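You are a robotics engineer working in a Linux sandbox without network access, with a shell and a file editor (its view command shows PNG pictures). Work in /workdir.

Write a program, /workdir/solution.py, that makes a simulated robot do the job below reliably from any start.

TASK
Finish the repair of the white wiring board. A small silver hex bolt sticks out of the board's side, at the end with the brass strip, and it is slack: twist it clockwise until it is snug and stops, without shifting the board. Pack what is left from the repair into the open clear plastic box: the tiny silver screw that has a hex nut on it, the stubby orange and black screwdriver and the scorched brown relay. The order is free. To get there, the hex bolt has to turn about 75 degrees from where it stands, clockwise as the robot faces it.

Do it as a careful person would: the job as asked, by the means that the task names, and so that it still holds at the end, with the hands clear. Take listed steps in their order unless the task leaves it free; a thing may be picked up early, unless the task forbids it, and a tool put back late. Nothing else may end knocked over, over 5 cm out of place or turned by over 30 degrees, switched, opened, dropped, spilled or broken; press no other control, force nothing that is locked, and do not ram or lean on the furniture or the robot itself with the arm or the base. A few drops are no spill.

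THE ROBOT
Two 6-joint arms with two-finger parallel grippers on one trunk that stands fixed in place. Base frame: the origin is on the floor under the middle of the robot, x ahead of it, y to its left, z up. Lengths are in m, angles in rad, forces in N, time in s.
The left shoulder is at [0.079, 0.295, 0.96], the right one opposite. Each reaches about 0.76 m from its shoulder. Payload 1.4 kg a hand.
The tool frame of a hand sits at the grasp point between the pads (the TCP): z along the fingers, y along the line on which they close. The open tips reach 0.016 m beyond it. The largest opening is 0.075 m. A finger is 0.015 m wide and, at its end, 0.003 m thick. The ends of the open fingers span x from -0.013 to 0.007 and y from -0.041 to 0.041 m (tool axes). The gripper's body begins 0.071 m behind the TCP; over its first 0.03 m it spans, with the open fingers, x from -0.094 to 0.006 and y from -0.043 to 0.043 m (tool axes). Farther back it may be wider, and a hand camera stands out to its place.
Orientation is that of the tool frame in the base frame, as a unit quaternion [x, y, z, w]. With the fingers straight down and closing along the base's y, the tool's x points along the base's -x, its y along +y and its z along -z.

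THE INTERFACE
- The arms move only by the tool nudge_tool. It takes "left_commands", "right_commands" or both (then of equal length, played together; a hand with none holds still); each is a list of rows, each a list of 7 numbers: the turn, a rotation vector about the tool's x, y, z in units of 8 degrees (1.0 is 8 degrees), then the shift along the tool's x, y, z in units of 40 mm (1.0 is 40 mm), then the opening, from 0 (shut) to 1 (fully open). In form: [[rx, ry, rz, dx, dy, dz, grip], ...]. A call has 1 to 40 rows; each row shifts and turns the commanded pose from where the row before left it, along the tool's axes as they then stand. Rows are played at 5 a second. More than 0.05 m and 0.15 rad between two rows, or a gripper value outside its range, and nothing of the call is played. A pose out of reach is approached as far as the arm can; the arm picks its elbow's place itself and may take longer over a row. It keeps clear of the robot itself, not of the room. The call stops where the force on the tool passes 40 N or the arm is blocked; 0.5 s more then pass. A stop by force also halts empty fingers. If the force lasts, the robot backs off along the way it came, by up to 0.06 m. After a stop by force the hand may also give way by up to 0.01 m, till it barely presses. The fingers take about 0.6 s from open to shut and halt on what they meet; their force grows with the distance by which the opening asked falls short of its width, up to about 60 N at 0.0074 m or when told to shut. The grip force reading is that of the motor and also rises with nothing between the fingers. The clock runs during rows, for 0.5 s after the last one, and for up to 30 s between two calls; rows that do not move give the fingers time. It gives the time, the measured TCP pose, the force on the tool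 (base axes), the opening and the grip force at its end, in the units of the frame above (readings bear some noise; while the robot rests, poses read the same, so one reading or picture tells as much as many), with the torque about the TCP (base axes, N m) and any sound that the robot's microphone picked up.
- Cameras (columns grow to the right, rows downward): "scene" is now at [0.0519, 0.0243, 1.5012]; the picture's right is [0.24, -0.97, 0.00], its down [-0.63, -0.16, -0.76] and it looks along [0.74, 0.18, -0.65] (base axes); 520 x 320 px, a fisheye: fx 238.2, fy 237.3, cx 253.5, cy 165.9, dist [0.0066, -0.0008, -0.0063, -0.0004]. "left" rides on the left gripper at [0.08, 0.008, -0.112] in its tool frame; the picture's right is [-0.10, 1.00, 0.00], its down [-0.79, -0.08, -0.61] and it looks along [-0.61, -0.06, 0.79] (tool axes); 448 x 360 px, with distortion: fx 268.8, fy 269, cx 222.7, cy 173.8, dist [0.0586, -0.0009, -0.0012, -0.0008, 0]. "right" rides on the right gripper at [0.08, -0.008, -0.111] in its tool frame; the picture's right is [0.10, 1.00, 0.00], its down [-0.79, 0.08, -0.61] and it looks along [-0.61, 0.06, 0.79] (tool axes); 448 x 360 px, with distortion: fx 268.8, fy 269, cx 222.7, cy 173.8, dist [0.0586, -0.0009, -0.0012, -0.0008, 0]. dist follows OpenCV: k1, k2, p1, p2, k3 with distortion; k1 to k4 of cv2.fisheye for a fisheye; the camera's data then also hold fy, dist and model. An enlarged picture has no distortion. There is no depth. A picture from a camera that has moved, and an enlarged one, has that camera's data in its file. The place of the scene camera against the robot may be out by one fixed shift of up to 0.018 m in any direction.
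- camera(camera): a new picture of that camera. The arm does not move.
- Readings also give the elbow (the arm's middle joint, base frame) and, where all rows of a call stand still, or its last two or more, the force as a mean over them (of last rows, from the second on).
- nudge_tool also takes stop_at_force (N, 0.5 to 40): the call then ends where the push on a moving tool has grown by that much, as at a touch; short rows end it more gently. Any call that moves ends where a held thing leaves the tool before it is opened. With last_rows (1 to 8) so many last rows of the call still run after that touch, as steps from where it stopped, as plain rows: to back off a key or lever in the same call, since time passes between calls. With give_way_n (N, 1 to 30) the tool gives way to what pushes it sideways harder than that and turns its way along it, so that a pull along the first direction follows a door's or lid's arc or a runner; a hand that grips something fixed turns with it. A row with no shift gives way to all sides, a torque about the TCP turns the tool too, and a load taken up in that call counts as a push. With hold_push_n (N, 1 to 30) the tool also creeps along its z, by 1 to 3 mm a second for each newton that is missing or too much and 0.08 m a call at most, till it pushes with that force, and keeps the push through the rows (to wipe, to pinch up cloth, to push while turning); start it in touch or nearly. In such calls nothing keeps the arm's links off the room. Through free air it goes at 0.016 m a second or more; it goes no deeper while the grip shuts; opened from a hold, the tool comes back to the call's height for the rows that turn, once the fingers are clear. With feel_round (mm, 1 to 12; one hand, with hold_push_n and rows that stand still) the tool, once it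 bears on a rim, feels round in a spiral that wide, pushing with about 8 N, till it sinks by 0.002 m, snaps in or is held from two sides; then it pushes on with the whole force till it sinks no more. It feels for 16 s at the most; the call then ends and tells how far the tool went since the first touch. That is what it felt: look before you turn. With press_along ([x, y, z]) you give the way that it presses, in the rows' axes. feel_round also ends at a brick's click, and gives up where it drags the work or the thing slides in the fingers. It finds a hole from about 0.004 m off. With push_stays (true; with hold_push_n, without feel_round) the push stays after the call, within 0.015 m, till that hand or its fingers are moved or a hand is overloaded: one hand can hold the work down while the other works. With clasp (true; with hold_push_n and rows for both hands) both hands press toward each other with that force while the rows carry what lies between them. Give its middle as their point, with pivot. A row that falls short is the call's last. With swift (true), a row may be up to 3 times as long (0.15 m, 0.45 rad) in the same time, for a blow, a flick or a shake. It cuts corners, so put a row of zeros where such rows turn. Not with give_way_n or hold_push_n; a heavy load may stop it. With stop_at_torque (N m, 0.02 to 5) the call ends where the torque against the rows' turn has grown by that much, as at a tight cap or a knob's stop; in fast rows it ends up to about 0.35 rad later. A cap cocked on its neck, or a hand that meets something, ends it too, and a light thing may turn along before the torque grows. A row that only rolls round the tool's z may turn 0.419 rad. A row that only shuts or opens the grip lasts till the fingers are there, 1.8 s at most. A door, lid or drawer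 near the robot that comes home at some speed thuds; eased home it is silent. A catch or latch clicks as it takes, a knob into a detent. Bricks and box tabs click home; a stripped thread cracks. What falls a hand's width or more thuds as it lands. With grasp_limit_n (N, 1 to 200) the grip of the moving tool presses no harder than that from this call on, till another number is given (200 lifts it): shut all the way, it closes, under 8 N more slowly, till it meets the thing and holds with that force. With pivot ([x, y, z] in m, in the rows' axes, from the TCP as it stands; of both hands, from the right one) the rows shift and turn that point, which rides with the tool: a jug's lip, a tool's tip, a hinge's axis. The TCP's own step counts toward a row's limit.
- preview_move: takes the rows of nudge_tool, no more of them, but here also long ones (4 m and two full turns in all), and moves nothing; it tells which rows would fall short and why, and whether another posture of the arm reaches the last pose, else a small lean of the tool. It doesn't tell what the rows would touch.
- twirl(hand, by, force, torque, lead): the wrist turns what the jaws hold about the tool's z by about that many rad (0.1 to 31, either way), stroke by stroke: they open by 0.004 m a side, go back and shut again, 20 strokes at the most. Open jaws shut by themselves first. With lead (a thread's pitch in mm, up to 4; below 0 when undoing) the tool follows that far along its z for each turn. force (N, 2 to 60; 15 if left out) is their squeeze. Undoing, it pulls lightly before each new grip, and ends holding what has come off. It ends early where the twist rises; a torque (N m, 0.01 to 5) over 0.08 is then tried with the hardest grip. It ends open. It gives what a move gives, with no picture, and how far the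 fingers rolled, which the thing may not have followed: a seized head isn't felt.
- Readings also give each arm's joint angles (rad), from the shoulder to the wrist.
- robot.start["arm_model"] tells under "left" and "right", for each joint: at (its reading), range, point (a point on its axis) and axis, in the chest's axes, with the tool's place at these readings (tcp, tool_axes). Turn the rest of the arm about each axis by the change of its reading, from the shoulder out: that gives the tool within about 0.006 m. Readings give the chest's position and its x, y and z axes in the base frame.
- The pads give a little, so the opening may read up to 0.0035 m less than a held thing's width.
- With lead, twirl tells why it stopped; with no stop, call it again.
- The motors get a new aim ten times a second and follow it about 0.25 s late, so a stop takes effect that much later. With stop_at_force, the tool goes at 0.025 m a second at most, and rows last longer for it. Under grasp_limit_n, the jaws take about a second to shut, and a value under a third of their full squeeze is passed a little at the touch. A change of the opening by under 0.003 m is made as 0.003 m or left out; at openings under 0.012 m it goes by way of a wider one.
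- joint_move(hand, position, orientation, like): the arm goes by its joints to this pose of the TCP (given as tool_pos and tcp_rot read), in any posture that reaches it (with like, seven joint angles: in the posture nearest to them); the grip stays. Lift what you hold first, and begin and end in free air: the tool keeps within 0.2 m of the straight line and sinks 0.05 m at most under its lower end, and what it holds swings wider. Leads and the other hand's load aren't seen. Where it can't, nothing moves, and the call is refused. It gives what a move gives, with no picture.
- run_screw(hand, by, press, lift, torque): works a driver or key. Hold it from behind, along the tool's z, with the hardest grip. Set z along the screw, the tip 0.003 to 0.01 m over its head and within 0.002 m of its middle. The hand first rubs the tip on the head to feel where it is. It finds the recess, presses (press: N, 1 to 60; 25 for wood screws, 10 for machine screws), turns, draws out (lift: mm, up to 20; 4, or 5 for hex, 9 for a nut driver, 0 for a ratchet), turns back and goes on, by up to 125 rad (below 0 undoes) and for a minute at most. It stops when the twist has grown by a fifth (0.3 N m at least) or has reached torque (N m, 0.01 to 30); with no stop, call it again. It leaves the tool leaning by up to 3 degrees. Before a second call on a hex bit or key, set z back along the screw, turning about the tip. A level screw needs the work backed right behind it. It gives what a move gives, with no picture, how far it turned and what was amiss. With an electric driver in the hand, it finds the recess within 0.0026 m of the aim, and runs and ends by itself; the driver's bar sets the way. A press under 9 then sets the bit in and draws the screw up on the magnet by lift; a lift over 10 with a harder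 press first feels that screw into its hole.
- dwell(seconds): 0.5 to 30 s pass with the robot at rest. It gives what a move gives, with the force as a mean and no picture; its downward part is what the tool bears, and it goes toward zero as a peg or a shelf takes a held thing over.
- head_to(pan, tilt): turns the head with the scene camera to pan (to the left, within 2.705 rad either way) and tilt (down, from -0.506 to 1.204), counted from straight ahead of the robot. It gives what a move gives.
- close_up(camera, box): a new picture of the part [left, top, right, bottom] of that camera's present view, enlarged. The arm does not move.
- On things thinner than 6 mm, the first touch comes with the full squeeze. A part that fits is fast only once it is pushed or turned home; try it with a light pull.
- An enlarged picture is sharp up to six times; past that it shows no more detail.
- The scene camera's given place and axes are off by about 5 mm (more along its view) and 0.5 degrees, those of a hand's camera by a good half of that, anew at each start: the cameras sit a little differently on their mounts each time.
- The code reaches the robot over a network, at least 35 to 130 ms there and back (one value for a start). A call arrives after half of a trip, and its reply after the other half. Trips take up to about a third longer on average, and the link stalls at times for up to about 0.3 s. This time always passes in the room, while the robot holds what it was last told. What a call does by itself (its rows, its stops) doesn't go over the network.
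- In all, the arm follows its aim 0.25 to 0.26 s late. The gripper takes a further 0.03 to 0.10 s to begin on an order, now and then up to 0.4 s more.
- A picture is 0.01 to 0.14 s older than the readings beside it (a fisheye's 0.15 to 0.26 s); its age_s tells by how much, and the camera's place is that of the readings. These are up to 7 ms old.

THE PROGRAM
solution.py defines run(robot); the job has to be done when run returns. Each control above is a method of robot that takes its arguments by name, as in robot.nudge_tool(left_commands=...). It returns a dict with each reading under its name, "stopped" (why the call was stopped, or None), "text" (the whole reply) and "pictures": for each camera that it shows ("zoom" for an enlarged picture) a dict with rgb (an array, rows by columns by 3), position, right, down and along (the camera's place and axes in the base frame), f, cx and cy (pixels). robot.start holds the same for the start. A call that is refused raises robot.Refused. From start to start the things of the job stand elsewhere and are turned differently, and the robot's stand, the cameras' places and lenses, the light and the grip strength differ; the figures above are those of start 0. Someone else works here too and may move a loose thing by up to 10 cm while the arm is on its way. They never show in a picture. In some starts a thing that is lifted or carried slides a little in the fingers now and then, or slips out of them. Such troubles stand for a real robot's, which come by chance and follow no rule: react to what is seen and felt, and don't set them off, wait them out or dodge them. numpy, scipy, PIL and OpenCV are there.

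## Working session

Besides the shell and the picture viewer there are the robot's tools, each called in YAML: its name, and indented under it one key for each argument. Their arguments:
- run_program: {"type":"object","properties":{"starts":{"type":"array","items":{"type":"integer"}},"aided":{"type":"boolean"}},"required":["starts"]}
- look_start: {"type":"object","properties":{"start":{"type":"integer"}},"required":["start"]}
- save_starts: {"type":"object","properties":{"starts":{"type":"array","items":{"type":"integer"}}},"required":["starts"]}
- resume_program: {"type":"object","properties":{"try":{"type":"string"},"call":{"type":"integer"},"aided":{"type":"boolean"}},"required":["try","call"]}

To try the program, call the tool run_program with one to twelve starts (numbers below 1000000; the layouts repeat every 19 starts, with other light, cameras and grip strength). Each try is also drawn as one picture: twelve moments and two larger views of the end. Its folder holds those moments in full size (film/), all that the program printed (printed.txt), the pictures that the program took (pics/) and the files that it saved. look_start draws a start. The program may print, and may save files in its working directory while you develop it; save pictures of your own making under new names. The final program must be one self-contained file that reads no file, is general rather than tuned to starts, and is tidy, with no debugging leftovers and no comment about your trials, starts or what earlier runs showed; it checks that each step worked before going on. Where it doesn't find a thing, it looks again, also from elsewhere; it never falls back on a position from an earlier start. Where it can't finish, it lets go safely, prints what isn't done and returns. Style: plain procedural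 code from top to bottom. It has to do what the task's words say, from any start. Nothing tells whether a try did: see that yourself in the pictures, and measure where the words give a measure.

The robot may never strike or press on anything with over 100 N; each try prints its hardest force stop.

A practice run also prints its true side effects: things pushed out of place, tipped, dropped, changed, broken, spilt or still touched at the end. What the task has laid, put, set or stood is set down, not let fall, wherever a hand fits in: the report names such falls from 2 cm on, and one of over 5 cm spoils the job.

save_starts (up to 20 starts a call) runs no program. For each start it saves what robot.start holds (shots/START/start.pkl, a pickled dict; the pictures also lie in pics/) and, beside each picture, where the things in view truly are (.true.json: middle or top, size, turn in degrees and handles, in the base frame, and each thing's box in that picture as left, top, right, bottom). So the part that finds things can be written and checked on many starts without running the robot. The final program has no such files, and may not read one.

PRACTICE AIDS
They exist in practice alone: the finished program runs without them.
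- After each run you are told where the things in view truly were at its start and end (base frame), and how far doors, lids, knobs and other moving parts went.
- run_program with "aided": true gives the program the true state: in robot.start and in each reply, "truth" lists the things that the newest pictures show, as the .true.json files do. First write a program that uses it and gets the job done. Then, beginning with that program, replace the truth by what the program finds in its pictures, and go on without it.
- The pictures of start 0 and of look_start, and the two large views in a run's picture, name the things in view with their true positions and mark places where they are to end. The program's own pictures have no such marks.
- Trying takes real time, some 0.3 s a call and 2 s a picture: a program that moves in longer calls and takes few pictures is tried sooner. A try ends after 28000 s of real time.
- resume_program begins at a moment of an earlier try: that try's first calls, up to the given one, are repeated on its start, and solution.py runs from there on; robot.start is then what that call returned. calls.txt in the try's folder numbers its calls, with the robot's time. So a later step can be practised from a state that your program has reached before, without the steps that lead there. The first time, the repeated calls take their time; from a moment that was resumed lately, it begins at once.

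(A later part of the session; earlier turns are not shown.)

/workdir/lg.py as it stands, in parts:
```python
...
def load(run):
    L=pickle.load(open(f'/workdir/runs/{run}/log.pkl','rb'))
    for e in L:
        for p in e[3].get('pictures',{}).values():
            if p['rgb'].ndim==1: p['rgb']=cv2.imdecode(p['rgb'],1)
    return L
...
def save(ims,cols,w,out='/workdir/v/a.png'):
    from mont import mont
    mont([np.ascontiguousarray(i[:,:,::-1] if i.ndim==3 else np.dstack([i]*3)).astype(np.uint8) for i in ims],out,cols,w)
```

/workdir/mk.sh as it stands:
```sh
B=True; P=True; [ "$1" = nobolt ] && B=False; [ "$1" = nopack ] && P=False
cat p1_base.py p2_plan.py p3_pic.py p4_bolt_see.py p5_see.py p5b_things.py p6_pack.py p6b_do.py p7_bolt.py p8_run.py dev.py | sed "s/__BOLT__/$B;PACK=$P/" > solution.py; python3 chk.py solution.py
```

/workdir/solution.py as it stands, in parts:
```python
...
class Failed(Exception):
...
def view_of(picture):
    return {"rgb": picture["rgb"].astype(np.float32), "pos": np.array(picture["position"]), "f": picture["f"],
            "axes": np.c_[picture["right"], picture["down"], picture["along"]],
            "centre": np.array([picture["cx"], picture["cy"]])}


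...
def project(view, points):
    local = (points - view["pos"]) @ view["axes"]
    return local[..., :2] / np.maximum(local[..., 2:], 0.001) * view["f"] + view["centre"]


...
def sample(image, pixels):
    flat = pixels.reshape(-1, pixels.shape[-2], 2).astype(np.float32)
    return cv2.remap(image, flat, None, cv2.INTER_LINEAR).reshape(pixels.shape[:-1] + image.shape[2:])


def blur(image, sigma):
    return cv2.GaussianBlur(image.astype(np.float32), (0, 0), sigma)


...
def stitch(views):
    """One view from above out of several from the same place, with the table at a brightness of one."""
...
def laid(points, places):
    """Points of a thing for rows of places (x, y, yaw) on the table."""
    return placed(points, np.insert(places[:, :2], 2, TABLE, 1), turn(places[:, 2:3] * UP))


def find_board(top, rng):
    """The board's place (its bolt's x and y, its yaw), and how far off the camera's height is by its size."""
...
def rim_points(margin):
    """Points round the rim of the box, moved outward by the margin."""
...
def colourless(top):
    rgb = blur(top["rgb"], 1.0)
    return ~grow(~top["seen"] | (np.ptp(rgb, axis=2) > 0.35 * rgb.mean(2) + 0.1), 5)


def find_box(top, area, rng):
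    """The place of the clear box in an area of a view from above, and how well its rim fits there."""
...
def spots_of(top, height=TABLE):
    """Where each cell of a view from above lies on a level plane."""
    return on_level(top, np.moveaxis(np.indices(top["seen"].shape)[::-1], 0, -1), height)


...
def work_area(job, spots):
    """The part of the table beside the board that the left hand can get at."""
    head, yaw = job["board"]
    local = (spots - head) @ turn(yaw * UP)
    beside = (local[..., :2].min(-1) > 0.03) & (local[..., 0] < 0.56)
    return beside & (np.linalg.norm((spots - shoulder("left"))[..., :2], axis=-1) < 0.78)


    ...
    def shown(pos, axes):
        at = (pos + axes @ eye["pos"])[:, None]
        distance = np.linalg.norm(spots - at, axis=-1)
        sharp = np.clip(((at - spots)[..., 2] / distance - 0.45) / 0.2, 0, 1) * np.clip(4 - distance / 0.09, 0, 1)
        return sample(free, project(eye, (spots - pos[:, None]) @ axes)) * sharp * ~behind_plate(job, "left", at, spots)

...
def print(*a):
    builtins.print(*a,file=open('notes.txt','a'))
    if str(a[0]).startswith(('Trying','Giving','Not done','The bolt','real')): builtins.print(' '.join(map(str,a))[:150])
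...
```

```bash
cd /workdir && cat p6_pack.py p6b_do.py
```

```text
# ---------------------------------------------------------------- planning a grasp and a release

# The point to grip, how far inside the pads' edges it has to lie, the quarter turns at which the fingers may
# close, how far off these and how far off level they may be, the widths that show that the thing is held, the
# squeeze, and the likeness in a hand's picture from which the thing counts as still there, as found and as clear.
GRIPS = {"screwdriver": {"point": (-0.001, 0, 0.0165), "margin": 0.008, "quarters": (0, 2), "skew": 0.2, "slope": 0.45,
                         "widths": (0.02, 0.042), "force": 60, "there": 0.38, "found": 0.38, "clear": 0.62},
         "relay": {"point": (0, 0, 0.012), "margin": 0.005, "quarters": (0, 1, 2, 3), "skew": 0.2, "slope": 0.2,
                   "widths": (0.017, 0.048), "force": 25, "there": 0.1, "found": 0.1, "clear": 0.55},
         "screw": {"point": (0, 0, 0.007), "margin": 0.0055, "quarters": (0,), "skew": 3.4, "slope": 0.1,
                   "widths": (0.0015, 0.017), "force": 15, "there": 0.08, "found": 0.25, "clear": 0.45}}
SLACK, RELEASE_GAP, THIN_GRIP = 0.018, 0.007, 0.007
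HIGH, LOW = 0.08, 0.035
HOPELESS = 14


def hand_points(opening):
    """Finger points for each of several openings."""
    points = finger_points(0.0)
    return points + np.sign(points) * [0, 0.5, 0] * np.asarray(opening)[..., None, None]


def grasp_of(name, thing, rows):
    """Tool poses round a thing, its points in the tool once the fingers have shut, and its width between them."""
    quarter, skew, pitch, slope, x, z = rows.T
    yaw = thing["place"][2] + quarter * np.pi / 2
    axes = attitude(yaw + skew, pitch, slope)
    points = np.vstack([part[::len(part) // 19 * 2 + 1] for part, _ in thing["shape"]]) - GRIPS[name]["point"]
    arms = points @ turn(-thing["place"][2] * UP)
    across = (arms @ axes)[..., 1]
    load = arms @ (axes if name == "screw" else attitude(yaw, pitch, slope)) + np.c_[x, 0 * x, z][:, None]
    load[..., 1] -= (load[..., 1].max(1) + load[..., 1].min(1))[:, None] / 2
    middle = np.c_[-x, (across.max(1) + across.min(1)) / 2, -z]
    pos = laid(np.array([GRIPS[name]["point"]]), thing["place"][None])[0] + (axes @ middle[..., None])[..., 0]
    return pos, axes, load, np.ptp(across, axis=1)


def hover_over(job, pos, axes, lift, floor=TABLE):
    """A place above the given one from which the hand's camera has a good view down."""
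    eye = pos + axes @ job["eye"]["left"]["pos"]
    return pos + UP * np.maximum(lift, floor + 0.075 + 0.55 * lift - eye[..., 2])[..., None]


def grasp_cost(job, name, rows):
    grip, thing = GRIPS[name], job["things"][name]
    pos, axes, _, width = grasp_of(name, thing, rows)
    quarter, skew, pitch, slope, x, z = rows.T
    blocks, high = known_blocks(job, name), hover_over(job, pos, axes, HIGH)
    fingers = placed(hand_points(width + SLACK), pos, axes)
    total = 3 * shortfall(fingers[..., 2].min(1) - TABLE, 0.003)
    total += 2 * shortfall(room_distance(job, "left", fingers, blocks[1:]), 0.012)
    total += sum(3 * shortfall(gap, grip["margin"]) for gap in (0.006 - x, TIP - z, (x + 0.02 - z) / 1.4))
    for at, room in ((pos, 0.02), ((pos + high) / 2, 0.03), (high, 0.035)):
        gap = room_distance(job, "left", placed(body_points("left"), at, axes), blocks)
        total += shortfall(gap, room) + 3 * shortfall(gap, room / 2) + arm_cost(job, "left", at, axes) / 2
        total += 0.7 * behind_plate(job, "left", at + axes @ job["eye"]["left"]["pos"], pos)
    total += 0.3 * (slope / grip["slope"]) ** 2 + 0.3 * (skew / grip["skew"]) ** 2
    total += 4 * np.sin(skew) ** 2 * (name == "screw" and thing["shape"] is not UPRIGHT_SCREW)
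    return total + 0.25 * pitch ** 2 + 0.3 * (quarter % 2)


def release_of(job, load, grip_axes, rows):
    """Tool poses that hold a load just above a spot of the box's floor, turned and tilted from how it lay."""
    x, y, gap, angle, nod, lean = rows.T
    centre, yaw = job["box"]
    level = np.arctan2(-grip_axes[..., 0, 1], grip_axes[..., 1, 1])
    axes = attitude(yaw + angle, nod, lean) @ DOWNWARD @ turn(-level[..., None] * UP) @ grip_axes
    pos = centre + np.c_[x, y, BOX_BOTTOM + gap] @ turn(-yaw * UP)
    return pos - UP * (load @ np.swapaxes(axes, -1, -2))[..., 2].min(-1)[..., None], axes


def release_cost(job, name, load, grip_axes, rows):
    pos, axes = release_of(job, load, grip_axes, rows)
    x, y, gap, _, nod, lean = rows.T
    fingers = placed(hand_points(np.ptp(load[..., 1], axis=-1) + RELEASE_GAP), pos, axes)
    carried, body = placed(load, pos, axes), placed(body_points("left"), pos, axes)
    inside = np.concatenate([fingers, carried], 1)
    walls = pit_distance(job, inside).min(1)
    total = 2 * shortfall(walls, 0.012) + 3 * shortfall(walls, 0.005)
    total += 3 * shortfall(fingers[..., 2].min(1) - TABLE - BOX_BOTTOM, 0.006)
    walls = np.maximum(pit_distance(job, body), block_distance(body, box_block(job))).min(1)
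    total += 2 * shortfall(walls, 0.014)
    blocks = [block for block in known_blocks(job, name) if block_distance(block[0], box_block(job)) > 0]
    total += 2 * shortfall(room_distance(job, "left", body, blocks), 0.025)
    for thing in job["packed"].values():
        room = np.min([block_distance(inside, block) for block in blocks_of(out_of_box(job, thing))], 0).min(1)
        total += 0.3 * shortfall(room, 0.012) + 0.4 * shortfall(room, 0.004)
    total += sum(3 * shortfall(np.hypot(x - snag[0], y - snag[1]), 0.04) for snag in job["snags"])
    total += arm_cost(job, "left", pos, axes) + arm_cost(job, "left", over_box(job, load, pos, axes), axes)
    lowest = (load @ np.swapaxes(grip_axes, -1, -2))[..., 2]
    fall = carried[..., 2].mean(1) - TABLE - BOX_BOTTOM - lowest.mean(-1) + lowest.min(-1)
    total += 0.15 * (fall / 0.008) ** 2 + 0.15 * (nod ** 2 + lean ** 2)
    return total + (0.0 if job["packed"] else 0.6 * shortfall(np.abs(x), 0.05))


def over_box(job, load, pos, axes):
    """The place above a release at which the load and the fingers are well clear of the rim."""
    lowest = np.minimum(placed(load, pos, axes)[..., 2].min(-1), pos[..., 2] - TIP)
    return hover_over(job, pos + UP * (TABLE + BOX_HEIGHT + 0.025 - lowest)[..., None], axes, 0.0, TABLE + BOX_HEIGHT)


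def out_of_box(job, thing):
    """A thing whose place is kept relative to the box, with its place on the table."""
    centre, yaw = job["box"]
    return {**thing, "place": np.append(centre[:2], yaw) + turn(yaw * UP) @ thing["place"]}


def into_box(job, thing):
    """A thing with its place counted from the box's."""
    centre, yaw = job["box"]
    return {**thing, "place": (thing["place"] - np.append(centre[:2], yaw)) @ turn(yaw * UP)}


def release_bounds(job):
    centre, yaw = job["box"]
    toward = centre - shoulder("left")
    ahead = np.arctan2(toward[1], toward[0]) - yaw
    return [(-0.06, 0.06), (-0.025, 0.025), (0.003, 0.03), (ahead - 2.2, ahead + 2.2), (-0.9, 0.9), (-0.6, 0.6)]


def plan_grasp(job, name):
    """The grasp that suits both the thing's place and the box, and its cost."""
    grip, thing = GRIPS[name], job["things"][name]

    def cost(rows):
        _, axes, load, _ = grasp_of(name, thing, rows[:, :6])
        return grasp_cost(job, name, rows[:, :6]) + release_cost(job, name, load, axes, rows[:, 6:])

    plans = []
    for quarter in grip["quarters"]:
        bounds = [(quarter, quarter), (-grip["skew"], grip["skew"]), (-0.7, 1.0), (-grip["slope"], grip["slope"]),
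                  (-0.014, 0.003), (-0.006, 0.013)]
        if search(lambda rows: grasp_cost(job, name, rows), *np.transpose(bounds), job["rng"], 600)[1] < 8:
            plans.append(evolve(cost, bounds + release_bounds(job), job["rng"]))
    row, value = min(plans, key=lambda plan: plan[1], default=(np.zeros(12), np.inf))
    return row[None, :6], value


def plan_release(job, name, grip_axes, earlier=None):
    """Where and how to set the held thing down in the box; an earlier plan is kept while it is nearly as good."""
    def cost(rows):
        return release_cost(job, name, job["load"]["left"], grip_axes, rows)

    row, value = min((evolve(cost, release_bounds(job), job["rng"]) for _ in range(3)), key=lambda plan: plan[1])
    note('release plan', row * [1000, 1000, 1000, 57.3, 57.3, 57.3], value, *(cost(earlier) if earlier is not None else []))
    if value > HOPELESS:
        raise Failed("the hand cannot set the %s down in the box" % name)
    return earlier if earlier is not None and cost(earlier)[0] < value + 0.05 else row[None]


# ---------------------------------------------------------------- packing

def look_down(job, doubt, heights=(TABLE + SCREW_MIDDLE,)):
    """The left hand's view from above on level planes, after measuring by the table where the hand is."""
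    view = look(job, "left")
    view = locate(job, "left", view, doubt) or view
    return [from_above(job, "left", view, height) for height in heights]


def share_seen(top, points, place):
    return sample(top["seen"].astype(np.float32), project(top, laid(points, place[None]))).mean()


def sight_thing(job, name, close):
    """Checks in the hand's picture that a thing is still there, and corrects its place if it shows well enough."""
    thing, grip = job["things"][name], GRIPS[name]
    top, reach = look_down(job, 0.005 if close else 0.012)[0], 0.01 if close else 0.022
    span = np.array([reach, reach, 4.0 if name == "screw" and not close else 0.3])
    if name == "screw":
        seen = fit_screw(job, thing["place"], reach, [thing["shape"]] if close else SHAPES[name])
    else:
        place, likeness = fit_shape(top, looks_of(top), thing["shape"], thing["place"], span, job["rng"], 900)
        seen = {"shape": thing["shape"], "place": place, "likeness": likeness}
    note_sight(job, top, seen["shape"], seen["place"], seen["likeness"], thing["place"])
    within = np.abs((seen["place"] - thing["place"]) / span).max() < 0.9
    if within and seen["likeness"] > grip["clear" if close else "found"]:
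        thing.update(seen)
    elif not close or seen["likeness"] < grip["there"] * share_seen(top, points_of(thing["shape"]), seen["place"]):
        raise Failed("the %s does not show where it was" % name)


def sight_box(job, whole):
    """Corrects the box's place by its rim: with the whole box in view, or from close above it."""
    top, floor = look_down(job, 0.01 if whole else 0.004, (TABLE + BOX_HEIGHT, TABLE + SCREW_MIDDLE))
    centre, yaw = job["box"]
    expected = np.append(centre[:2], yaw)
    if whole:
        near = np.linalg.norm((spots_of(top, TABLE + BOX_HEIGHT) - centre)[..., :2], axis=-1) < 0.12
        place, likeness = find_box(top, near, job["rng"])
    else:
        place, likeness = fit_rim(top, [expected], np.array([0.007, 0.007, 0.02]), job["rng"])
    place[2] = wrapped(place[2], np.pi, yaw - np.pi / 2)
    note_sight(job, top, [(rim_points(0), 0)], place, likeness, expected)
    if likeness > 0.15 and np.abs((place - expected) / [0.02, 0.02, 0.2]).max() < 1:
        job["box"] = np.append(place[:2], TABLE), place[2]
    elif whole or likeness < 0.22 * share_seen(top, rim_points(0.0), place):
        raise Failed("the box is no longer where it was")
    return floor


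def sight_packed(job, top):
    """Corrects the places of the larger things that lie in the box."""
    inside = block_distance(spots_of(top, TABLE + SCREW_MIDDLE), box_block(job)) < 0
    for name in [name for name in job["packed"] if name != "screw"]:
        thing = find_solid(top, name, inside, job["rng"])
        note_packed(job, top, name, thing)
        if thing and thing["likeness"] > GRIPS[name]["clear"]:
            job["packed"][name] = into_box(job, thing)


def lower(job, pos, axes, heights=(0.0,)):
    """Goes gently down by stages to a true pose, eases off if something stops the hand; gives the height left."""
    for height in heights:
        for _ in range(2):
            move(job, "left", pos + UP * height, axes, tries=1, step=0.008)
            short = true_pose(job, "left")[0] - pos - UP * height
            if np.linalg.norm(short) < 0.0025 or short[2] > 0.009:
                break
        if short[2] > 0.004:
            steer(job, "left", [read_pose(job, "left")], 0.008)
        if short[2] > 0.006:
            break
    return height + short[2]


def centre_fingers(job, pos):
    """Shifts the hand along its closing line onto a true place, so that both fingers will touch at once."""
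    for _ in range(6):
        at, axes = true_pose(job, "left")
        aside = (pos - at) @ axes[:, 1]
        if abs(aside) < 0.0009:
            break
        command, command_axes = job["command"]["left"]
        steer(job, "left", [(command + aside * axes[:, 1], command_axes)], 0.008, rest=4)


def holds(job, name):
    low, high = GRIPS[name]["widths"]
    return job["opening"]["left"] == 0 and low < job["reply"]["left_grip_width"] < high


def pick_up(job, name, row):
    """Goes down to a thing in two stages with a look at each, grips it and lifts it."""
    thing = job["things"][name]

    def pose(lift=None):
        pos, axes = (value[0] for value in grasp_of(name, thing, row)[:2])
        return pos if lift is None else hover_over(job, pos, axes, lift), axes

    set_opening(job, "left", 0.06)
    outline = laid(np.vstack([points_of(thing["shape"]), cuboid(*[(-0.02, 0.02)] * 2, [0] * 9)]), thing["place"][None])[0]
    aside = job["rng"].uniform(-0.03, 0.03, 3) * (job["tries"][name] > 1)
    travel(job, "left", *plan_view(job, outline, np.ones(len(outline)), (pose(HIGH)[0] + aside, pose()[1]))[:2])
    sight_thing(job, name, False)
    if name == "screw" and thing["shape"] is not UPRIGHT_SCREW:
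        row = min(plan_grasp(job, name), (row, HOPELESS), key=lambda plan: plan[1])[0]
    opening = grasp_of(name, thing, row)[3][0] + SLACK
    travel(job, "left", *pose(LOW), step=0.02)
    try:
        sight_thing(job, name, True)
        set_opening(job, "left", opening)
        pos, axes = pose()
        move(job, "left", pos + 0.025 * UP, axes, within=0.002, tries=2, step=0.012)
        if lower(job, pos, axes) > 0.009:
            raise Failed("the fingers have met something beside the %s" % name)
        centre_fingers(job, pos)
        note_truth(job, name, *pose())
        width = set_opening(job, "left", 0.0, grasp_limit_n=GRIPS[name]["force"])
        note('grip', width * 1000)
        if not holds(job, name) or width < THIN_GRIP and job["tries"][name] < 3:
            raise Failed("the fingers have no firm hold of the %s" % name)
        job["load"]["left"] = grasp_of(name, thing, row)[2][0]
        job["held"] = {**job["things"].pop(name), "name": name, "pose": pose()}
    finally:
        if not job["held"]:
            set_opening(job, "left", opening)
        move(job, "left", *pose(HIGH), tries=1, step=0.015)


def let_go(job):
    """Opens the fingers just enough to be free of what they hold."""
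    set_opening(job, "left", job["reply"]["left_grip_width"] + RELEASE_GAP + 0.002)
    job["robot"].dwell(seconds=0.5)
    job["load"]["left"], job["held"] = NO_LOAD, None


def put_in_box(job):
    """Carries the held thing over the box, looks at the rim, and sets the thing down on the box's floor."""
    held, load = job["held"], job["load"]["left"]
    name, (grip_pos, grip_axes) = held["name"], held["pose"]
    row = plan_release(job, name, grip_axes)

    def pose(above):
        pos, axes = (value[0] for value in release_of(job, load, grip_axes, row))
        return over_box(job, load, pos, axes) if above else pos, axes

    rim = laid(rim_points(0.0), np.append(job["box"][0][:2], job["box"][1])[None])[0]
    travel(job, "left", *plan_view(job, rim, np.ones(len(rim)), pose(True))[:2], step=0.025)
    sight_packed(job, sight_box(job, True))
    row = plan_release(job, name, grip_axes, row)
    travel(job, "left", *pose(True), step=0.02)
    sight_box(job, False)
    pos, axes = pose(False)
    try:
        move(job, "left", pos + UP * (BOX_HEIGHT + 0.01 - row[0, 2]), axes, within=0.002, step=0.012)
        short = lower(job, pos, axes, (0.028, 0.014, 0.0))
        note_truth(job, name, pos, axes)
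        if short > 0.036:
            raise Failed("the hand has met the rim of the box")
        if short > max(0.018 - row[0, 2], 0.008) and len(job["snags"]) < 3:
            job["snags"].append(row[0, :2])
            raise Failed("something in the box is in the way")
        if not holds(job, name):
            raise Failed("the %s has slipped from the fingers" % name)
        let_go(job)
        note_truth(job, name, pos, axes)
        along = axes @ grip_axes.T @ heading(held["place"][2])
        job["packed"][name] = into_box(job, {**held, "place": np.append(pos[:2], np.arctan2(along[1], along[0]))})
    finally:
        move(job, "left", *pose(True), tries=1, step=0.012)


def put_back(job):
    """Sets the held thing down where it was picked up."""
    pos, axes = job["held"]["pose"]
    travel(job, "left", pos + UP * HIGH, axes)
    lower(job, pos, axes, (0.04, 0.02, 0.002))
    let_go(job)
    move(job, "left", pos + UP * HIGH, axes, tries=1)


def plan_view(job, spots, weights, liked=None):
    """A pose, if possible near a liked one, from which the left camera shows the spots; and how well it shows each."""
    eye, blocks = job["eye"]["left"], known_blocks(job)
    points = np.r_[finger_points(job["reply"]["left_grip_width"]), body_points("left"), job["load"]["left"]]
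    free = blur(np.pad(~hidden(job, "left", posed(eye, *true_pose(job, "left")))[20:-20, 20:-20], 20), 10)

    def shown(pos, axes):
        at = (pos + axes @ eye["pos"])[:, None]
        distance = np.linalg.norm(spots - at, axis=-1)
        sharp = np.clip(((at - spots)[..., 2] / distance - 0.45) / 0.2, 0, 1) * np.clip(4 - distance / 0.09, 0, 1)
        return sample(free, project(eye, (spots - pos[:, None]) @ axes)) * sharp * ~behind_plate(job, "left", at, spots)

    def cost(rows):
        pos, axes = rows[:, :3], attitude(*rows[:, 3:].T)
        gap = room_distance(job, "left", placed(points, pos, axes), blocks)
        total = arm_cost(job, "left", pos, axes) + 4 * shortfall(gap, 0.04) - shown(pos, axes) @ weights / weights.sum()
        if liked:
            total += 10 * ((pos - liked[0]) ** 2).sum(1) + 0.3 * ((axes - liked[1]) ** 2).sum((1, 2))
        return 1 + total

    x, y, _ = np.average(spots, 0, weights)
    bounds = [(x - 0.25, x + 0.25), (y - 0.25, y + 0.25), (TABLE + 0.06, TABLE + 0.24), (-2.8, 3.6), (-0.7, 1.0), (-0.6, 0.6)]
    row = min((evolve(cost, bounds, job["rng"]) for _ in range(3)), key=lambda plan: plan[1])[0]
    pos, axes = row[:3], attitude(*row[3:])
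    note('view', row * [1000, 1000, 1000, 57.3, 57.3, 57.3], shown(pos[None], axes[None])[0] @ weights / weights.sum())
    return pos, axes, shown(pos[None], axes[None])[0]


def look_for(job, name):
    """Searches with the hand's camera: where the thing was lost, where the head cannot see, then all round."""
    spots = np.c_[np.mgrid[0.08:0.8:0.02, -0.3:0.85:0.02].reshape(2, -1).T]
    spots = np.insert(spots, 2, TABLE, 1)
    spots = spots[work_area(job, spots) & (np.linalg.norm(spots - job["box"][0], axis=1) < THINGS_RANGE)]
    near = np.exp(-(np.linalg.norm(spots - job["lost"].get(name, job["box"][0]), axis=1) / 0.13) ** 2)
    weights = (0.01 + near) * (0.01 + job["shaded"][map_cells(spots)] + 0.3 * (name in job["lost"]))
    set_opening(job, "left", FULL_OPENING)
    for _ in range(6):
        pos, axes, shown = plan_view(job, spots, weights)
        weights *= 1 - 0.97 * shown
        travel(job, "left", pos, axes)
        top = look_down(job, 0.012)[0]
        thing = find_thing(job, top, name)
        note_sight(job, top, *((thing["shape"], thing["place"], thing["likeness"]) if thing else (None, None, 0)))
        if thing:
            return thing
    raise Failed("the %s is nowhere to be seen" % name)


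def sort_things(job):
    """Books what was seen in the box as packed, and what was seen near it on the table as not packed."""
    for name, thing in list(job["things"].items()):
        gap = block_distance(np.append(thing["place"][:2], TABLE + 0.02), box_block(job))
        if gap < 0:
            job["packed"].setdefault(name, into_box(job, job["things"].pop(name)))
        elif gap < 0.12:
            job["packed"].pop(name, None)
        elif name in job["packed"]:
            del job["things"][name]


def pick_next(job, names):
    """Picks up the first of these things that is easy to get at, or else the easiest; doubts the head after misses."""
    trusted = [name for name in names if name in job["things"] and job["tries"][name] % 4 != 3]
    if not trusted:
        trusted = names[:1]
        job["tries"][names[0]] += 1
        job["things"][names[0]] = look_for(job, names[0])
        sort_things(job)
        chart(job)
    plans = {}
    for name in filter(job["things"].__contains__, trusted):
        plans[name] = plan_grasp(job, name)
        note('grasp plan', name, plans[name][0][0] * [1, 57.3, 57.3, 57.3, 1000, 1000], plans[name][1])
        if plans[name][1] < 3.5:
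            break
    if plans:
        name = min(plans, key=lambda name: plans[name][1])
        job["tries"][name] += 1
        if plans[name][1] > HOPELESS:
            raise Failed("the hand cannot get at the %s" % name)
        job["lost"][name] = np.append(job["things"][name]["place"][:2], TABLE)
        pick_up(job, name, plans[name][0])


def pack_things(job):
    """Packs one thing after another, with a fresh survey before each and after the last."""
    for _ in range(30):
        try:
            park(job, "left")
            survey(job)
            sort_things(job)
            names = [name for name in SHAPES if name not in job["packed"] and job["tries"][name] < 9]
            if not job["held"] and not names:
                break
            if not job["held"]:
                pick_next(job, sorted(names, key=lambda name: job["tries"][name] // 2))
            if job["held"]:
                put_in_box(job)
        except Failed as trouble:
            print("Trying again, as", trouble)
            job["reply"] = job["robot"].dwell(seconds=1.5)
            if job["held"] and not holds(job, job["held"]["name"]):
                job["lost"][job["held"]["name"]] = true_pose(job, "left")[0] * [1, 1, 0] + TABLE * UP
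                job["load"]["left"], job["held"] = NO_LOAD, None
    if job["held"]:
        put_back(job)
    park(job, "left")
```

```bash
cd /workdir && cat p7_bolt.py p8_run.py dev.py topple.py; cat lg.py ed.py t37.py show.py; ls runs | tail -20
```

```text
# ---------------------------------------------------------------- the bolt

BOLT_IN_TOOL = np.array([-0.001, 0.0, 0.007])
BOLT_TURN, SWING_RANGE = np.radians(75), np.radians(72)
STROKE, LEAD_IN = np.radians(16), np.radians(7)
BOLT_OPENING, ARRIVAL_OPENING, BOLT_STAND_OFF = 0.03, 0.05, 0.016


def bolt_pose(job, pitch, swing, back=0.0):
    """The tool's pose with the head between the finger tips, or drawn back along the bolt."""
    head, yaw = job["board"]
    axes = attitude(yaw, pitch, swing)
    return head - back * heading(yaw) - axes @ BOLT_IN_TOOL, axes


def plan_swing(job):
    """The tool's pitch, the start of its range of swing round the bolt, and the best swing to arrive with."""
    blocks = board_blocks(job) + [box_block(job)]

    def strain(pitch, swing, back, opening, room):
        pos, axes = bolt_pose(job, pitch, swing, back)
        fingers = room_distance(job, "right", placed(finger_points(opening), pos, axes), blocks)
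        body = room_distance(job, "right", placed(body_points("right"), pos, axes), blocks)
        return arm_cost(job, "right", pos, axes) + 4 * shortfall(fingers, 0.008) + 4 * shortfall(body, room)

    def cost(rows):
        pitch, low, part = rows.T
        total = sum(strain(pitch, low + SWING_RANGE * share / 5, 0.0, BOLT_OPENING, 0.016) for share in range(6))
        total += strain(pitch, low + SWING_RANGE * part, BOLT_STAND_OFF, ARRIVAL_OPENING, 0.045)
        return total + (pitch - 0.8) ** 2 + 0.2 * (low + SWING_RANGE / 2) ** 2 + 0.05 * (part - 0.5) ** 2

    (pitch, low, part), value = search(cost, [0.5, -1.35, 0.0], [1.0, 0.0, 1.0], job["rng"], 600)
    note('swing plan', np.degrees([pitch, low, low + SWING_RANGE * part]), value)
    return pitch, low, low + SWING_RANGE * part


def see_bolt(job):
    """Looks at the head and corrects the hand's place by it; gives the angle of the flats and the board's."""
    head, yaw = job["board"]
    guess = head
    for reach in (0.008, 0.022, 0.008, 0.035, 0.008):
        view = look(job, "right", guess, 66 + 3000 * reach)
        seen, flats, sureness = find_hexagon(view, guess, yaw, reach, job["rng"])
        (reach > 0.01 or sureness < 0.5 or np.linalg.norm(head - seen) > 0.006) and note('bolt seen', reach, (head - seen) * 1000, sureness)
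        if reach < 0.01 and sureness > 0.36:
            shift, twist = job["error"]["right"]
            job["error"]["right"] = shift + head - seen, twist
            return flats, board_slope(view, seen, yaw, job["rng"])
        guess = seen if reach > 0.01 else head
    raise Failed("the bolt's head is not in the hand camera's picture")


def hand_on_bolt(job):
    """The hand's swing round the bolt, and how far it has to shift to have the head between its tips."""
    pos, axes = true_pose(job, "right")
    head, yaw = job["board"]
    return np.arctan2(axes[2, 1], axes[:, 1] @ clockwise(yaw, 0)), head - pos - axes @ BOLT_IN_TOOL


def swing_round(job, pitch, swings, first=np.zeros(3), last=np.zeros(3)):
    """Swings the hand round the bolt through these angles, short of the head by an offset that runs from first to last.

    Each joint's command leads it by the lag that it showed when it last moved that way with the fingers open.
    """
    marks = [hand_on_bolt(job)[0], *swings]
    path = np.concatenate([np.linspace(a, b, int(abs(b - a) / 0.05) + 3)[1:] for a, b in zip(marks, marks[1:])])
    pos, axes = bolt_pose(job, pitch, path)
    wanted = joints_of("right", *as_read(job, "right", pos - np.linspace(first, last, len(path) + 1)[1:], axes))[0]
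    forth = np.diff(wanted, axis=0, prepend=[joints_of("right", *read_pose(job, "right"))[0]]) > 0
    steer(job, "right", zip(*poses_of("right", wanted + np.where(forth, *job["leads"]))), 0.04, rest=3)
    if job["opening"]["right"]:
        lag = joints_of("right", *job["command"]["right"])[0] - joints_of("right", *read_pose(job, "right"))[0]
        job["leads"] = np.where([forth[-1], ~forth[-1]], np.clip(lag, -0.04, 0.04), job["leads"])


def rehearse(job, pitch, start):
    """Goes through a stroke with open fingers till they stay centred on the head; gives the offsets for the stroke."""
    end, offsets = start + STROKE, {}
    errors = dict.fromkeys((end, start), job["error"]["right"])
    for attempt in range(7):
        for swing in errors:
            job["error"]["right"] = errors[swing]
            swing_round(job, pitch, [start - LEAD_IN, swing])
            see_bolt(job)
            errors[swing], offsets[swing] = job["error"]["right"], hand_on_bolt(job)[1]
        aside = abs(offsets[start] @ true_pose(job, "right")[1][:, 1])
        note_rehearsal(job, list(offsets.values()), [e[0] for e in errors.values()], aside)
        worst = max(aside, np.linalg.norm(offsets[start]) / 2.5, np.linalg.norm(offsets[end]) / 4)
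        if worst < 0.0012 + 0.0004 * attempt:
            return offsets[start], offsets[start] + errors[end][0] - errors[start][0]
    raise Failed("the fingers do not stay centred on the bolt")


def measure_turn(job):
    """Looks at the head; gives the angle of its flats and by how much it has turned since the last time."""
    flats, slope = see_bolt(job)
    gain = wrapped(flats - slope - job.get("flats", flats - slope), SIXTH, -SIXTH / 4)
    job["flats"], job["turned"] = flats - slope, job["turned"] + gain
    return flats, gain


def ratchet(job, pitch, low):
    """Turns the bolt in short strokes, so as not to drag the board, till it no longer follows the fingers."""
    flats, stalls = measure_turn(job)[0], 0
    for _ in range(14):
        parallel = wrapped(flats, SIXTH, low + LEAD_IN - 0.2)
        start = max(parallel, low + LEAD_IN)
        first, last = rehearse(job, pitch, start)
        stroke = min(max(BOLT_TURN - job["turned"] - start + parallel, 0) + 0.11, STROKE)
        set_opening(job, "right", 0.0, grasp_limit_n=22 + 15 * stalls)
        gripped = 0.004 < job["reply"]["right_grip_width"] < 0.014
        if gripped:
            swing_round(job, pitch, [start + stroke], first, first + (last - first) * stroke / STROKE)
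        set_opening(job, "right", BOLT_OPENING)
        flats, gain = measure_turn(job)
        note_bolt(job, hand_on_bolt(job)[0], flats, stroke, gain, job["turned"], hand_on_bolt(job)[1])
        stalls += gripped and gain < 0.035
        if gripped and gain < 0.035 and (job["turned"] > BOLT_TURN - 0.1 or stalls == 3):
            job["snug"] = job["turned"] > BOLT_TURN - 0.25
            return
    raise Failed("the bolt has not come to its stop")


def turn_bolt(job):
    """Takes the right hand to the bolt, turns it till it stops, and draws back the same way."""
    pitch, low, swing = plan_swing(job)
    before, axes = bolt_pose(job, pitch, swing, BOLT_STAND_OFF)
    above = before + [max(0.38 - before[0], 0.0), 0.0, 0.1]
    job["leads"] = np.array([LEAD_FORTH, LEAD_BACK])
    set_opening(job, "right", ARRIVAL_OPENING)
    travel(job, "right", above, axes)
    try:
        travel(job, "right", before, axes, step=0.015)
        see_bolt(job)
        move(job, "right", before, axes, tries=2)
        set_opening(job, "right", BOLT_OPENING)
        move(job, "right", *bolt_pose(job, pitch, swing, 0.003), tries=1)
        ratchet(job, pitch, low)
    finally:
        set_opening(job, "right", BOLT_OPENING)
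        swing_round(job, pitch, [swing], hand_on_bolt(job)[1], 0.008 * heading(job["board"][1]))
        move(job, "right", before, axes, tries=2)
        travel(job, "right", above, axes, step=0.015)


def tighten_bolt(job):
    """Turns the bolt, starting from what the left hand has learnt about the map, and tries again if need be."""
    job["error"]["right"] = job["error"]["left"][0], np.eye(3)
    for _ in range(3):
        survey(job)
        job.setdefault("board before", job["board"])
        try:
            turn_bolt(job)
        except Failed as trouble:
            print("Trying again, as", trouble)
        park(job, "right")
        if job["snug"]:
            break


# ---------------------------------------------------------------- the job

def report(job):
    """Prints what is not done."""
    undone = ["the %s is not in the box" % name for name in SHAPES if name not in job["packed"]]
    if not job["snug"]:
        undone.append("the bolt is not known to be snug, it has turned by %.0f degrees" % np.degrees(job["turned"]))
    if "board before" in job and np.linalg.norm(job["board"][0] - job["board before"][0]) > 0.006:
        undone.append("the board has not stayed in its place")
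    print("Not done: " + "; ".join(undone) + "." if undone else "The bolt is snug and the three things are in the box.")


def run(robot):
    job = {"robot": robot, "reply": robot.start, "rng": np.random.default_rng(0), "eye": {}, "head": None,
           "opening": dict.fromkeys(SIDE, FULL_OPENING), "load": dict.fromkeys(SIDE, NO_LOAD),
           "error": dict.fromkeys(SIDE, (np.zeros(3), np.eye(3))), "clutter": np.ones(MAP_SHAPE),
           "things": {}, "packed": {}, "snags": [], "lost": {}, "held": None, "tries": dict.fromkeys(SHAPES, 0),
           "turned": 0.0, "snug": False}
    job["command"] = {hand: read_pose(job, hand) for hand in SIDE}
    try:
        for hand in SIDE:
            set_up_hand(job, hand)
            park(job, hand)
        if PACK: pack_things(job)
        if BOLT: tighten_bolt(job)
        survey(job)
        sort_things(job)
    except (Failed, robot.Refused) as trouble:
        print("Giving up, as", trouble)
    report(job)
# ---- dev wrapper
import pickle, time
BOLT=__BOLT__
LOG=[];TAG=[''];TIMES={}
import builtins
def print(*a):
    builtins.print(*a,file=open('notes.txt','a'))
    if str(a[0]).startswith(('Trying','Giving','Not done','The bolt','real')): builtins.print(' '.join(map(str,a))[:150])
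def note(*a): a[0]=='way' and a[1]<3 or a[0] in('board','screwdriver','relay','screw','view','mount') or print(*[np.round(x).astype(int) if isinstance(x,np.ndarray) else round(float(x),2) if isinstance(x,(float,np.floating)) else x for x in a])
B0=[]
def note_bolt(job,swing,flats,stroke,gain,turned,offset):
    R=turn(job['board'][1]*UP);b=truth('hex bolt')
    if b: B0.append(np.array(b['centre']))
    print('sw %.0f fl %.0f st %.0f gain %.1f sum %.1f off'%tuple(np.degrees([swing,flats%SIXTH,stroke,gain,turned])),(offset@R*1000).round(1),*((b['now'],((B0[-1]-B0[0])@R*1000).round()) if b else ()))
def note_rehearsal(job,offsets,errors,aside):
    R=turn(job['board'][1]*UP);print('  reh',*[(x@R*1000).round(1) for x in (*offsets,errors[0]-errors[1])],round(aside*1000,1))
NM={'screwdriver':'stubby screwdriver','relay':'scorched relay','screw':'spare screw with nut'}
SHOTS=[];VERB=[1]
def _pic(top): return np.clip(top['rgb']**0.8*62,0,255).astype(np.uint8)*np.where(top['seen'],1,0.55)[...,None]
def note_survey(job,top):
    _keep('survey',job,top,None)
    o=_pic(top).astype(np.uint8).copy()
    for P in [laid(p,t['place'][None])[0] for t in job['things'].values() for p,_ in t['shape']]+[laid(rim_points(0),np.r_[job['box'][0][:2],job['box'][1]][None])[0]]:
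        cv2.polylines(o,[cv2.convexHull((project(top,P)*16).astype(np.int32))],True,(0,255,0),1,cv2.LINE_AA,4)
    c=project(top,(job['box'][0]+job['board'][0]+0.2*heading(job['board'][1]))/2+0.18*heading(job['board'][1]+1.57))
    cv2.imwrite('survey%02d.jpg'%len(LOG),o[::-1,::-1,::-1]);SHOTS.append(cv2.resize(cv2.getRectSubPix(o,(560,560),tuple(map(float,c))),(300,300),interpolation=cv2.INTER_AREA)[::-1,::-1])
TOPS=[]
def _keep(kind,job,top,x):
    import copy
    TOPS.append((kind,len(LOG)-1,{**top,'rgb':cv2.imencode('.png',np.clip(np.round(np.log(top['rgb']+0.25)*64+89),0,255).astype(np.uint8))[1],'seen':np.packbits(top['seen'])},copy.deepcopy({k:job[k] for k in('board','box','things','packed','error','eye','held') if k in job}),x))
MOVES=[]
def note_move(job,hand,goal,wanted,now,lead):
    at=read_pose(job,hand);MOVES.append((len(LOG)-1,hand,at[0]-goal,wanted-now,lead,joints_of(hand,*at)[0]-wanted))
def note_sight(job,top,shape,place,likeness,was=None):
    _keep('sight',job,top,(shape,None if place is None else place.copy(),likeness));note(' saw',likeness,*([(place-was)*[1000,1000,57.3]] if was is not None and place is not None else []))
    o=_pic(top).astype(np.uint8).copy();c=project(top,true_pose(job,'left')[0]*[1,1,0]+[0,0,0.72])
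    if place is not None:
        for p,_ in shape:
            P=project(top,laid(p,place[None])[0]);cv2.polylines(o,[cv2.convexHull((P*16).astype(np.int32))],True,(0,255,0),1,cv2.LINE_AA,4);c=P.mean(0)
    o=cv2.getRectSubPix(o,(300,300),tuple(map(float,c)))[::-1,::-1].copy();cv2.putText(o,'%d: %.2f'%(len(LOG),likeness),(3,15),0,0.5,(255,255,0));SHOTS.append(o)
def note_screw(job,view,shape,place,all):
    note(' screw fit',np.array(all)*100);c=project(view,np.r_[place[:2],TABLE+.006])
    a=cv2.resize(cv2.getRectSubPix((view['rgb']*np.where(view['seen'],1,.5)[...,None]).astype(np.uint8),(150,150),tuple(map(float,c))),(300,300),interpolation=cv2.INTER_CUBIC)
    for p,_ in shape: cv2.polylines(a,[cv2.convexHull((((project(view,laid(p,place[None])[0])-c)*2+149.5)*16).astype(np.int32))],True,(0,255,0),1,cv2.LINE_AA,4)
    SHOTS.append(a)
def note_packed(job,top,name,thing):
    _keep('packed',job,top,name);was=out_of_box(job,job['packed'][name])
    if thing: note_sight(job,top,thing['shape'],thing['place'],thing['likeness'],was['place'])
    else: note_sight(job,top,was['shape'],was['place'],0.0)
def note_truth(job,name,pos,axes):
    P,A=true_pose(job,'left');print('  at',((P-pos)*1000).round(1),np.degrees(turn_vector(A@axes.T)).round(),job['reply']['left_force'],job['reply']['left_grip_width'],'#%d'%len(LOG))
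def tag(t): TAG[0]=t
class Rec:
    def __init__(s,r): s.r=r;s.start=r.start;s.Refused=r.Refused;s.last=r.start;LOG.append(('start','start',{},r.start,None))
    def __getattr__(s,n):
        def f(**kw):
            t=time.time();r=getattr(s.r,n)(**kw);TIMES[n]=TIMES.get(n,0)+time.time()-t;r['real']=time.time()-t
            if 'left_tool_pos' in r: s.last=r
            LOG.append((TAG[0],n,kw,{k:{c:{**p,'rgb':cv2.imencode('.jpg',p['rgb'],[1,96])[1]} for c,p in v.items() if kw.get('camera')!='scene'} if k=='pictures' else v for k,v in r.items() if k!='text' or n=='preview_move' or r['stopped']},{k:v for k,v in s.last.items() if k not in('pictures','text','truth','arm_model')}));return r
        return f
def truth(n):
    for e in LOG[::-1]:
        for t in e[3].get('truth',[]):
            if t['name']==n: return t
np.set_printoptions(precision=4,suppress=True,linewidth=200)
_run=run
def run(robot):
    t=time.time()
    try: _run(Rec(robot))
    finally:
        if SHOTS: cv2.imwrite('shots.jpg',np.vstack([np.hstack((SHOTS+[SHOTS[0]*0]*6)[i:i+6]) for i in range(0,len(SHOTS),6)])[...,::-1])
        pickle.dump(LOG,open('log.pkl','wb'));pickle.dump(TOPS,open('tops.pkl','wb'));pickle.dump(MOVES,open('moves.pkl','wb'));print('real s',round(time.time()-t),{k[:5]:round(v) for k,v in TIMES.items()})

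# dev: screw only; topple it on the first try
_centre=centre_fingers;_pick=pick_next
def centre_fingers(job,pos):
    if job['tries']['screw']>1 or job.get('toppled'): return _centre(job,pos)
    job['toppled']=1;at,axes=true_pose(job,'left');_centre(job,pos+0.005*axes[:,1]);set_opening(job,'left',0.015,grasp_limit_n=7);job['robot'].dwell(seconds=1)
    job['robot'].close_up(camera="left", box=[176, 100, 276, 180]);raise Failed('toppled')
def pick_next(job,names):
    job['tries']['relay']=job['tries']['screwdriver']=9
    if 'screw' in names: _pick(job,['screw'])
_set=set_opening
def set_opening(job,hand,width,**k):
    if width==0: job['robot'].close_up(camera="left", box=[176, 100, 276, 180])
    w=_set(job,hand,width,**k)
    if width==0: job['robot'].close_up(camera="left", box=[176, 100, 276, 180])
    return w
import pickle,numpy as np,cv2
np.set_printoptions(precision=4,suppress=True,linewidth=200)
def load(run):
    L=pickle.load(open(f'/workdir/runs/{run}/log.pkl','rb'))
    for e in L:
        for p in e[3].get('pictures',{}).values():
            if p['rgb'].ndim==1: p['rgb']=cv2.imdecode(p['rgb'],1)
    return L
def pics(L,tag,kind=None):
    return [(list(r['pictures'].values())[0],s) for t,n,kw,r,s in L if t.startswith(tag) and n in('camera','close_up') and (kind is None or n==kind)]
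def truth(L,n,upto=None):
    for e in L[:upto][::-1]:
        for t in e[3].get('truth',[]):
            if t['name']==n: return t
def save(ims,cols,w,out='/workdir/v/a.png'):
    from mont import mont
    mont([np.ascontiguousarray(i[:,:,::-1] if i.ndim==3 else np.dstack([i]*3)).astype(np.uint8) for i in ims],out,cols,w)
def sub(f,a,b,new):
    s=open(f).read();i=s.index(a);j=s.index(b,i+1) if b else len(s);open(f,'w').write(s[:i]+new+s[j:])
def rep(f,a,b):
    s=open(f).read();assert s.count(a)==1,(f,a,s.count(a));open(f,'w').write(s.replace(a,b))
from lg import *
import glob,sys
ims=[]
for run in sorted(glob.glob('runs/'+sys.argv[1])):
    run=run[5:];L=load(run)
    for i,e in enumerate(L):
        if e[2].get('grasp_limit_n')==15:
            lost=any('left the tool' in (x[3]['stopped'] or '') for x in L[i:i+6])
            for j in (i-1,i+1):
                p=L[j][3].get('pictures',{}).get('zoom')
                o=cv2.resize(p['rgb'][60:340,84:364],(160,160),interpolation=cv2.INTER_AREA) if p else np.zeros((160,160,3),np.uint8)
                cv2.putText(o,'%s %d'%(run[9:],i) if j<i else '%.1f %s'%(e[3]['left_grip_width']*1000,'LOST'*lost),(2,12),0,.45,(255,255,0));ims.append(o)
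save(ims,10,160)
import sys,pickle,numpy as np
from scipy.spatial.transform import Rotation as Ro
np.set_printoptions(precision=3,suppress=True,linewidth=200)
def show(run,pat='',lo=0,hi=9999):
  L=pickle.load(open(f'/workdir/runs/{run}/log.pkl','rb'))
  for i,(t,n,kw,r,s) in enumerate(L):
    if pat in t and lo<=i<=hi and n=='nudge_tool':
        h='left' if 'left_commands' in kw else 'right'
        A=Ro.from_quat(r[h+'_tcp_rot']).as_matrix()@np.diag([-1,1,-1]);e=Ro.from_matrix(A).as_euler('ZXY',degrees=True)*[1,1,-1]
        print(i,t[:12],h[0],len(kw[h+'_commands']),np.array(r[h+'_tool_pos']),e.round(0),r[h+'_force'],r[h+'_grip_width'],(r['stopped'] or '')[:110],[str(v)[:90] for k,v in r.items() if 'reach' in k or 'sound' in k] or '')
if __name__=='__main__': show(sys.argv[1],*sys.argv[2:3],*map(int,sys.argv[3:]))
015_start2
016_start12
016_start15
016_start18
016_start5
016_start6
016_start7
017_start7
018_start13
018_start17
018_start3
018_start8
019_start100
019_start101
019_start104
019_start105
019_start106
019_start17
019_start3
019_start8
```

```bash
cd /workdir && sh mk.sh nobolt && cat > t41.py <<'E'
import json,glob,sys,numpy as np,cv2
import solution as S
from lg import save
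S.note=lambda *a:None
run='runs/019_start105/pics/'
fs=sorted(glob.glob(run+'*_zoom.json'))
V=[]
for f in fs:
    j=json.load(open(f));im=cv2.imread(f[:-5]+'.png')
    if im is None or im.shape[0]!=520: continue
    j['rgb']=im[...,::-1];V.append((f,S.view_of(j)))
print(len(V),[f[-13:-10] for f,_ in V][:30])
rng=np.random.default_rng(0);ims=[]
for k in range(3):
    views=[v for _,v in V[8*k:8*k+8]]
    top=S.stitch([{**v,'pos':v['pos']-0.0133*S.UP} for v in views])
    place=S.find_board(top,rng)[0]
    job={'board':(np.append(place[:2],0.714),place[2])}
    p,l=S.find_box(top,S.work_area(job,S.spots_of(top)),rng)
    light=np.log(S.blur(top['rgb'].mean(2),0.7)+0.3);layers=np.dstack([light,S.colourless(top)]).astype(np.float32)
    inner,first,second,outer=(S.sample(layers,S.project(top,S.laid(S.rim_points(m),p[None]))) for m in (-0.01,-0.004,-0.0015,0.0025))
    ridge=np.maximum(first,second)[...,0]-np.maximum(inner,outer)[...,0];edge,shown=second[...,0]-outer[...,0],second[...,1]*outer[...,1]
    print(p,l,'ridge',np.tanh(ridge/.12).mean(),'edge',np.tanh(edge/.3).mean(),'shown',shown.mean(),'haze',np.percentile(np.where(inner[...,1]>.5,inner[...,0],.5),35))
    c=S.project(top,np.r_[p[:2],0.766]);o=np.clip(top['rgb']**0.8*62,0,255).astype(np.uint8)
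    ims.append(cv2.getRectSubPix(o,(300,300),tuple(map(float,c))));ims.append(cv2.getRectSubPix((S.colourless(top)*255).astype(np.uint8),(300,300),tuple(map(float,c))))
save(ims,4,350)
E
python3 t41.py
```

```text
unused ['NM', 'VERB', 'screw_shape', 'tag'] 1715 lines
168 ['020', '021', '022', '023', '024', '025', '026', '027', '030', '031', '032', '033', '034', '035', '036', '037', '040', '041', '042', '043', '044', '045', '046', '047', '082', '083', '084', '085', '086', '087']
[0.3425 0.429  0.7275] 0.3551627504446405 ridge 0.23470546 edge 0.601272 shown 1.0 haze 0.8551825
[0.3404 0.4309 0.7076] 0.36179891235170764 ridge 0.08486565 edge 0.8221868 shown 1.0 haze 0.8863059
[0.3441 0.4292 0.7204] 0.6408261368712086 ridge 0.51503384 edge 0.781594 shown 1.0 haze 0.8005577
```

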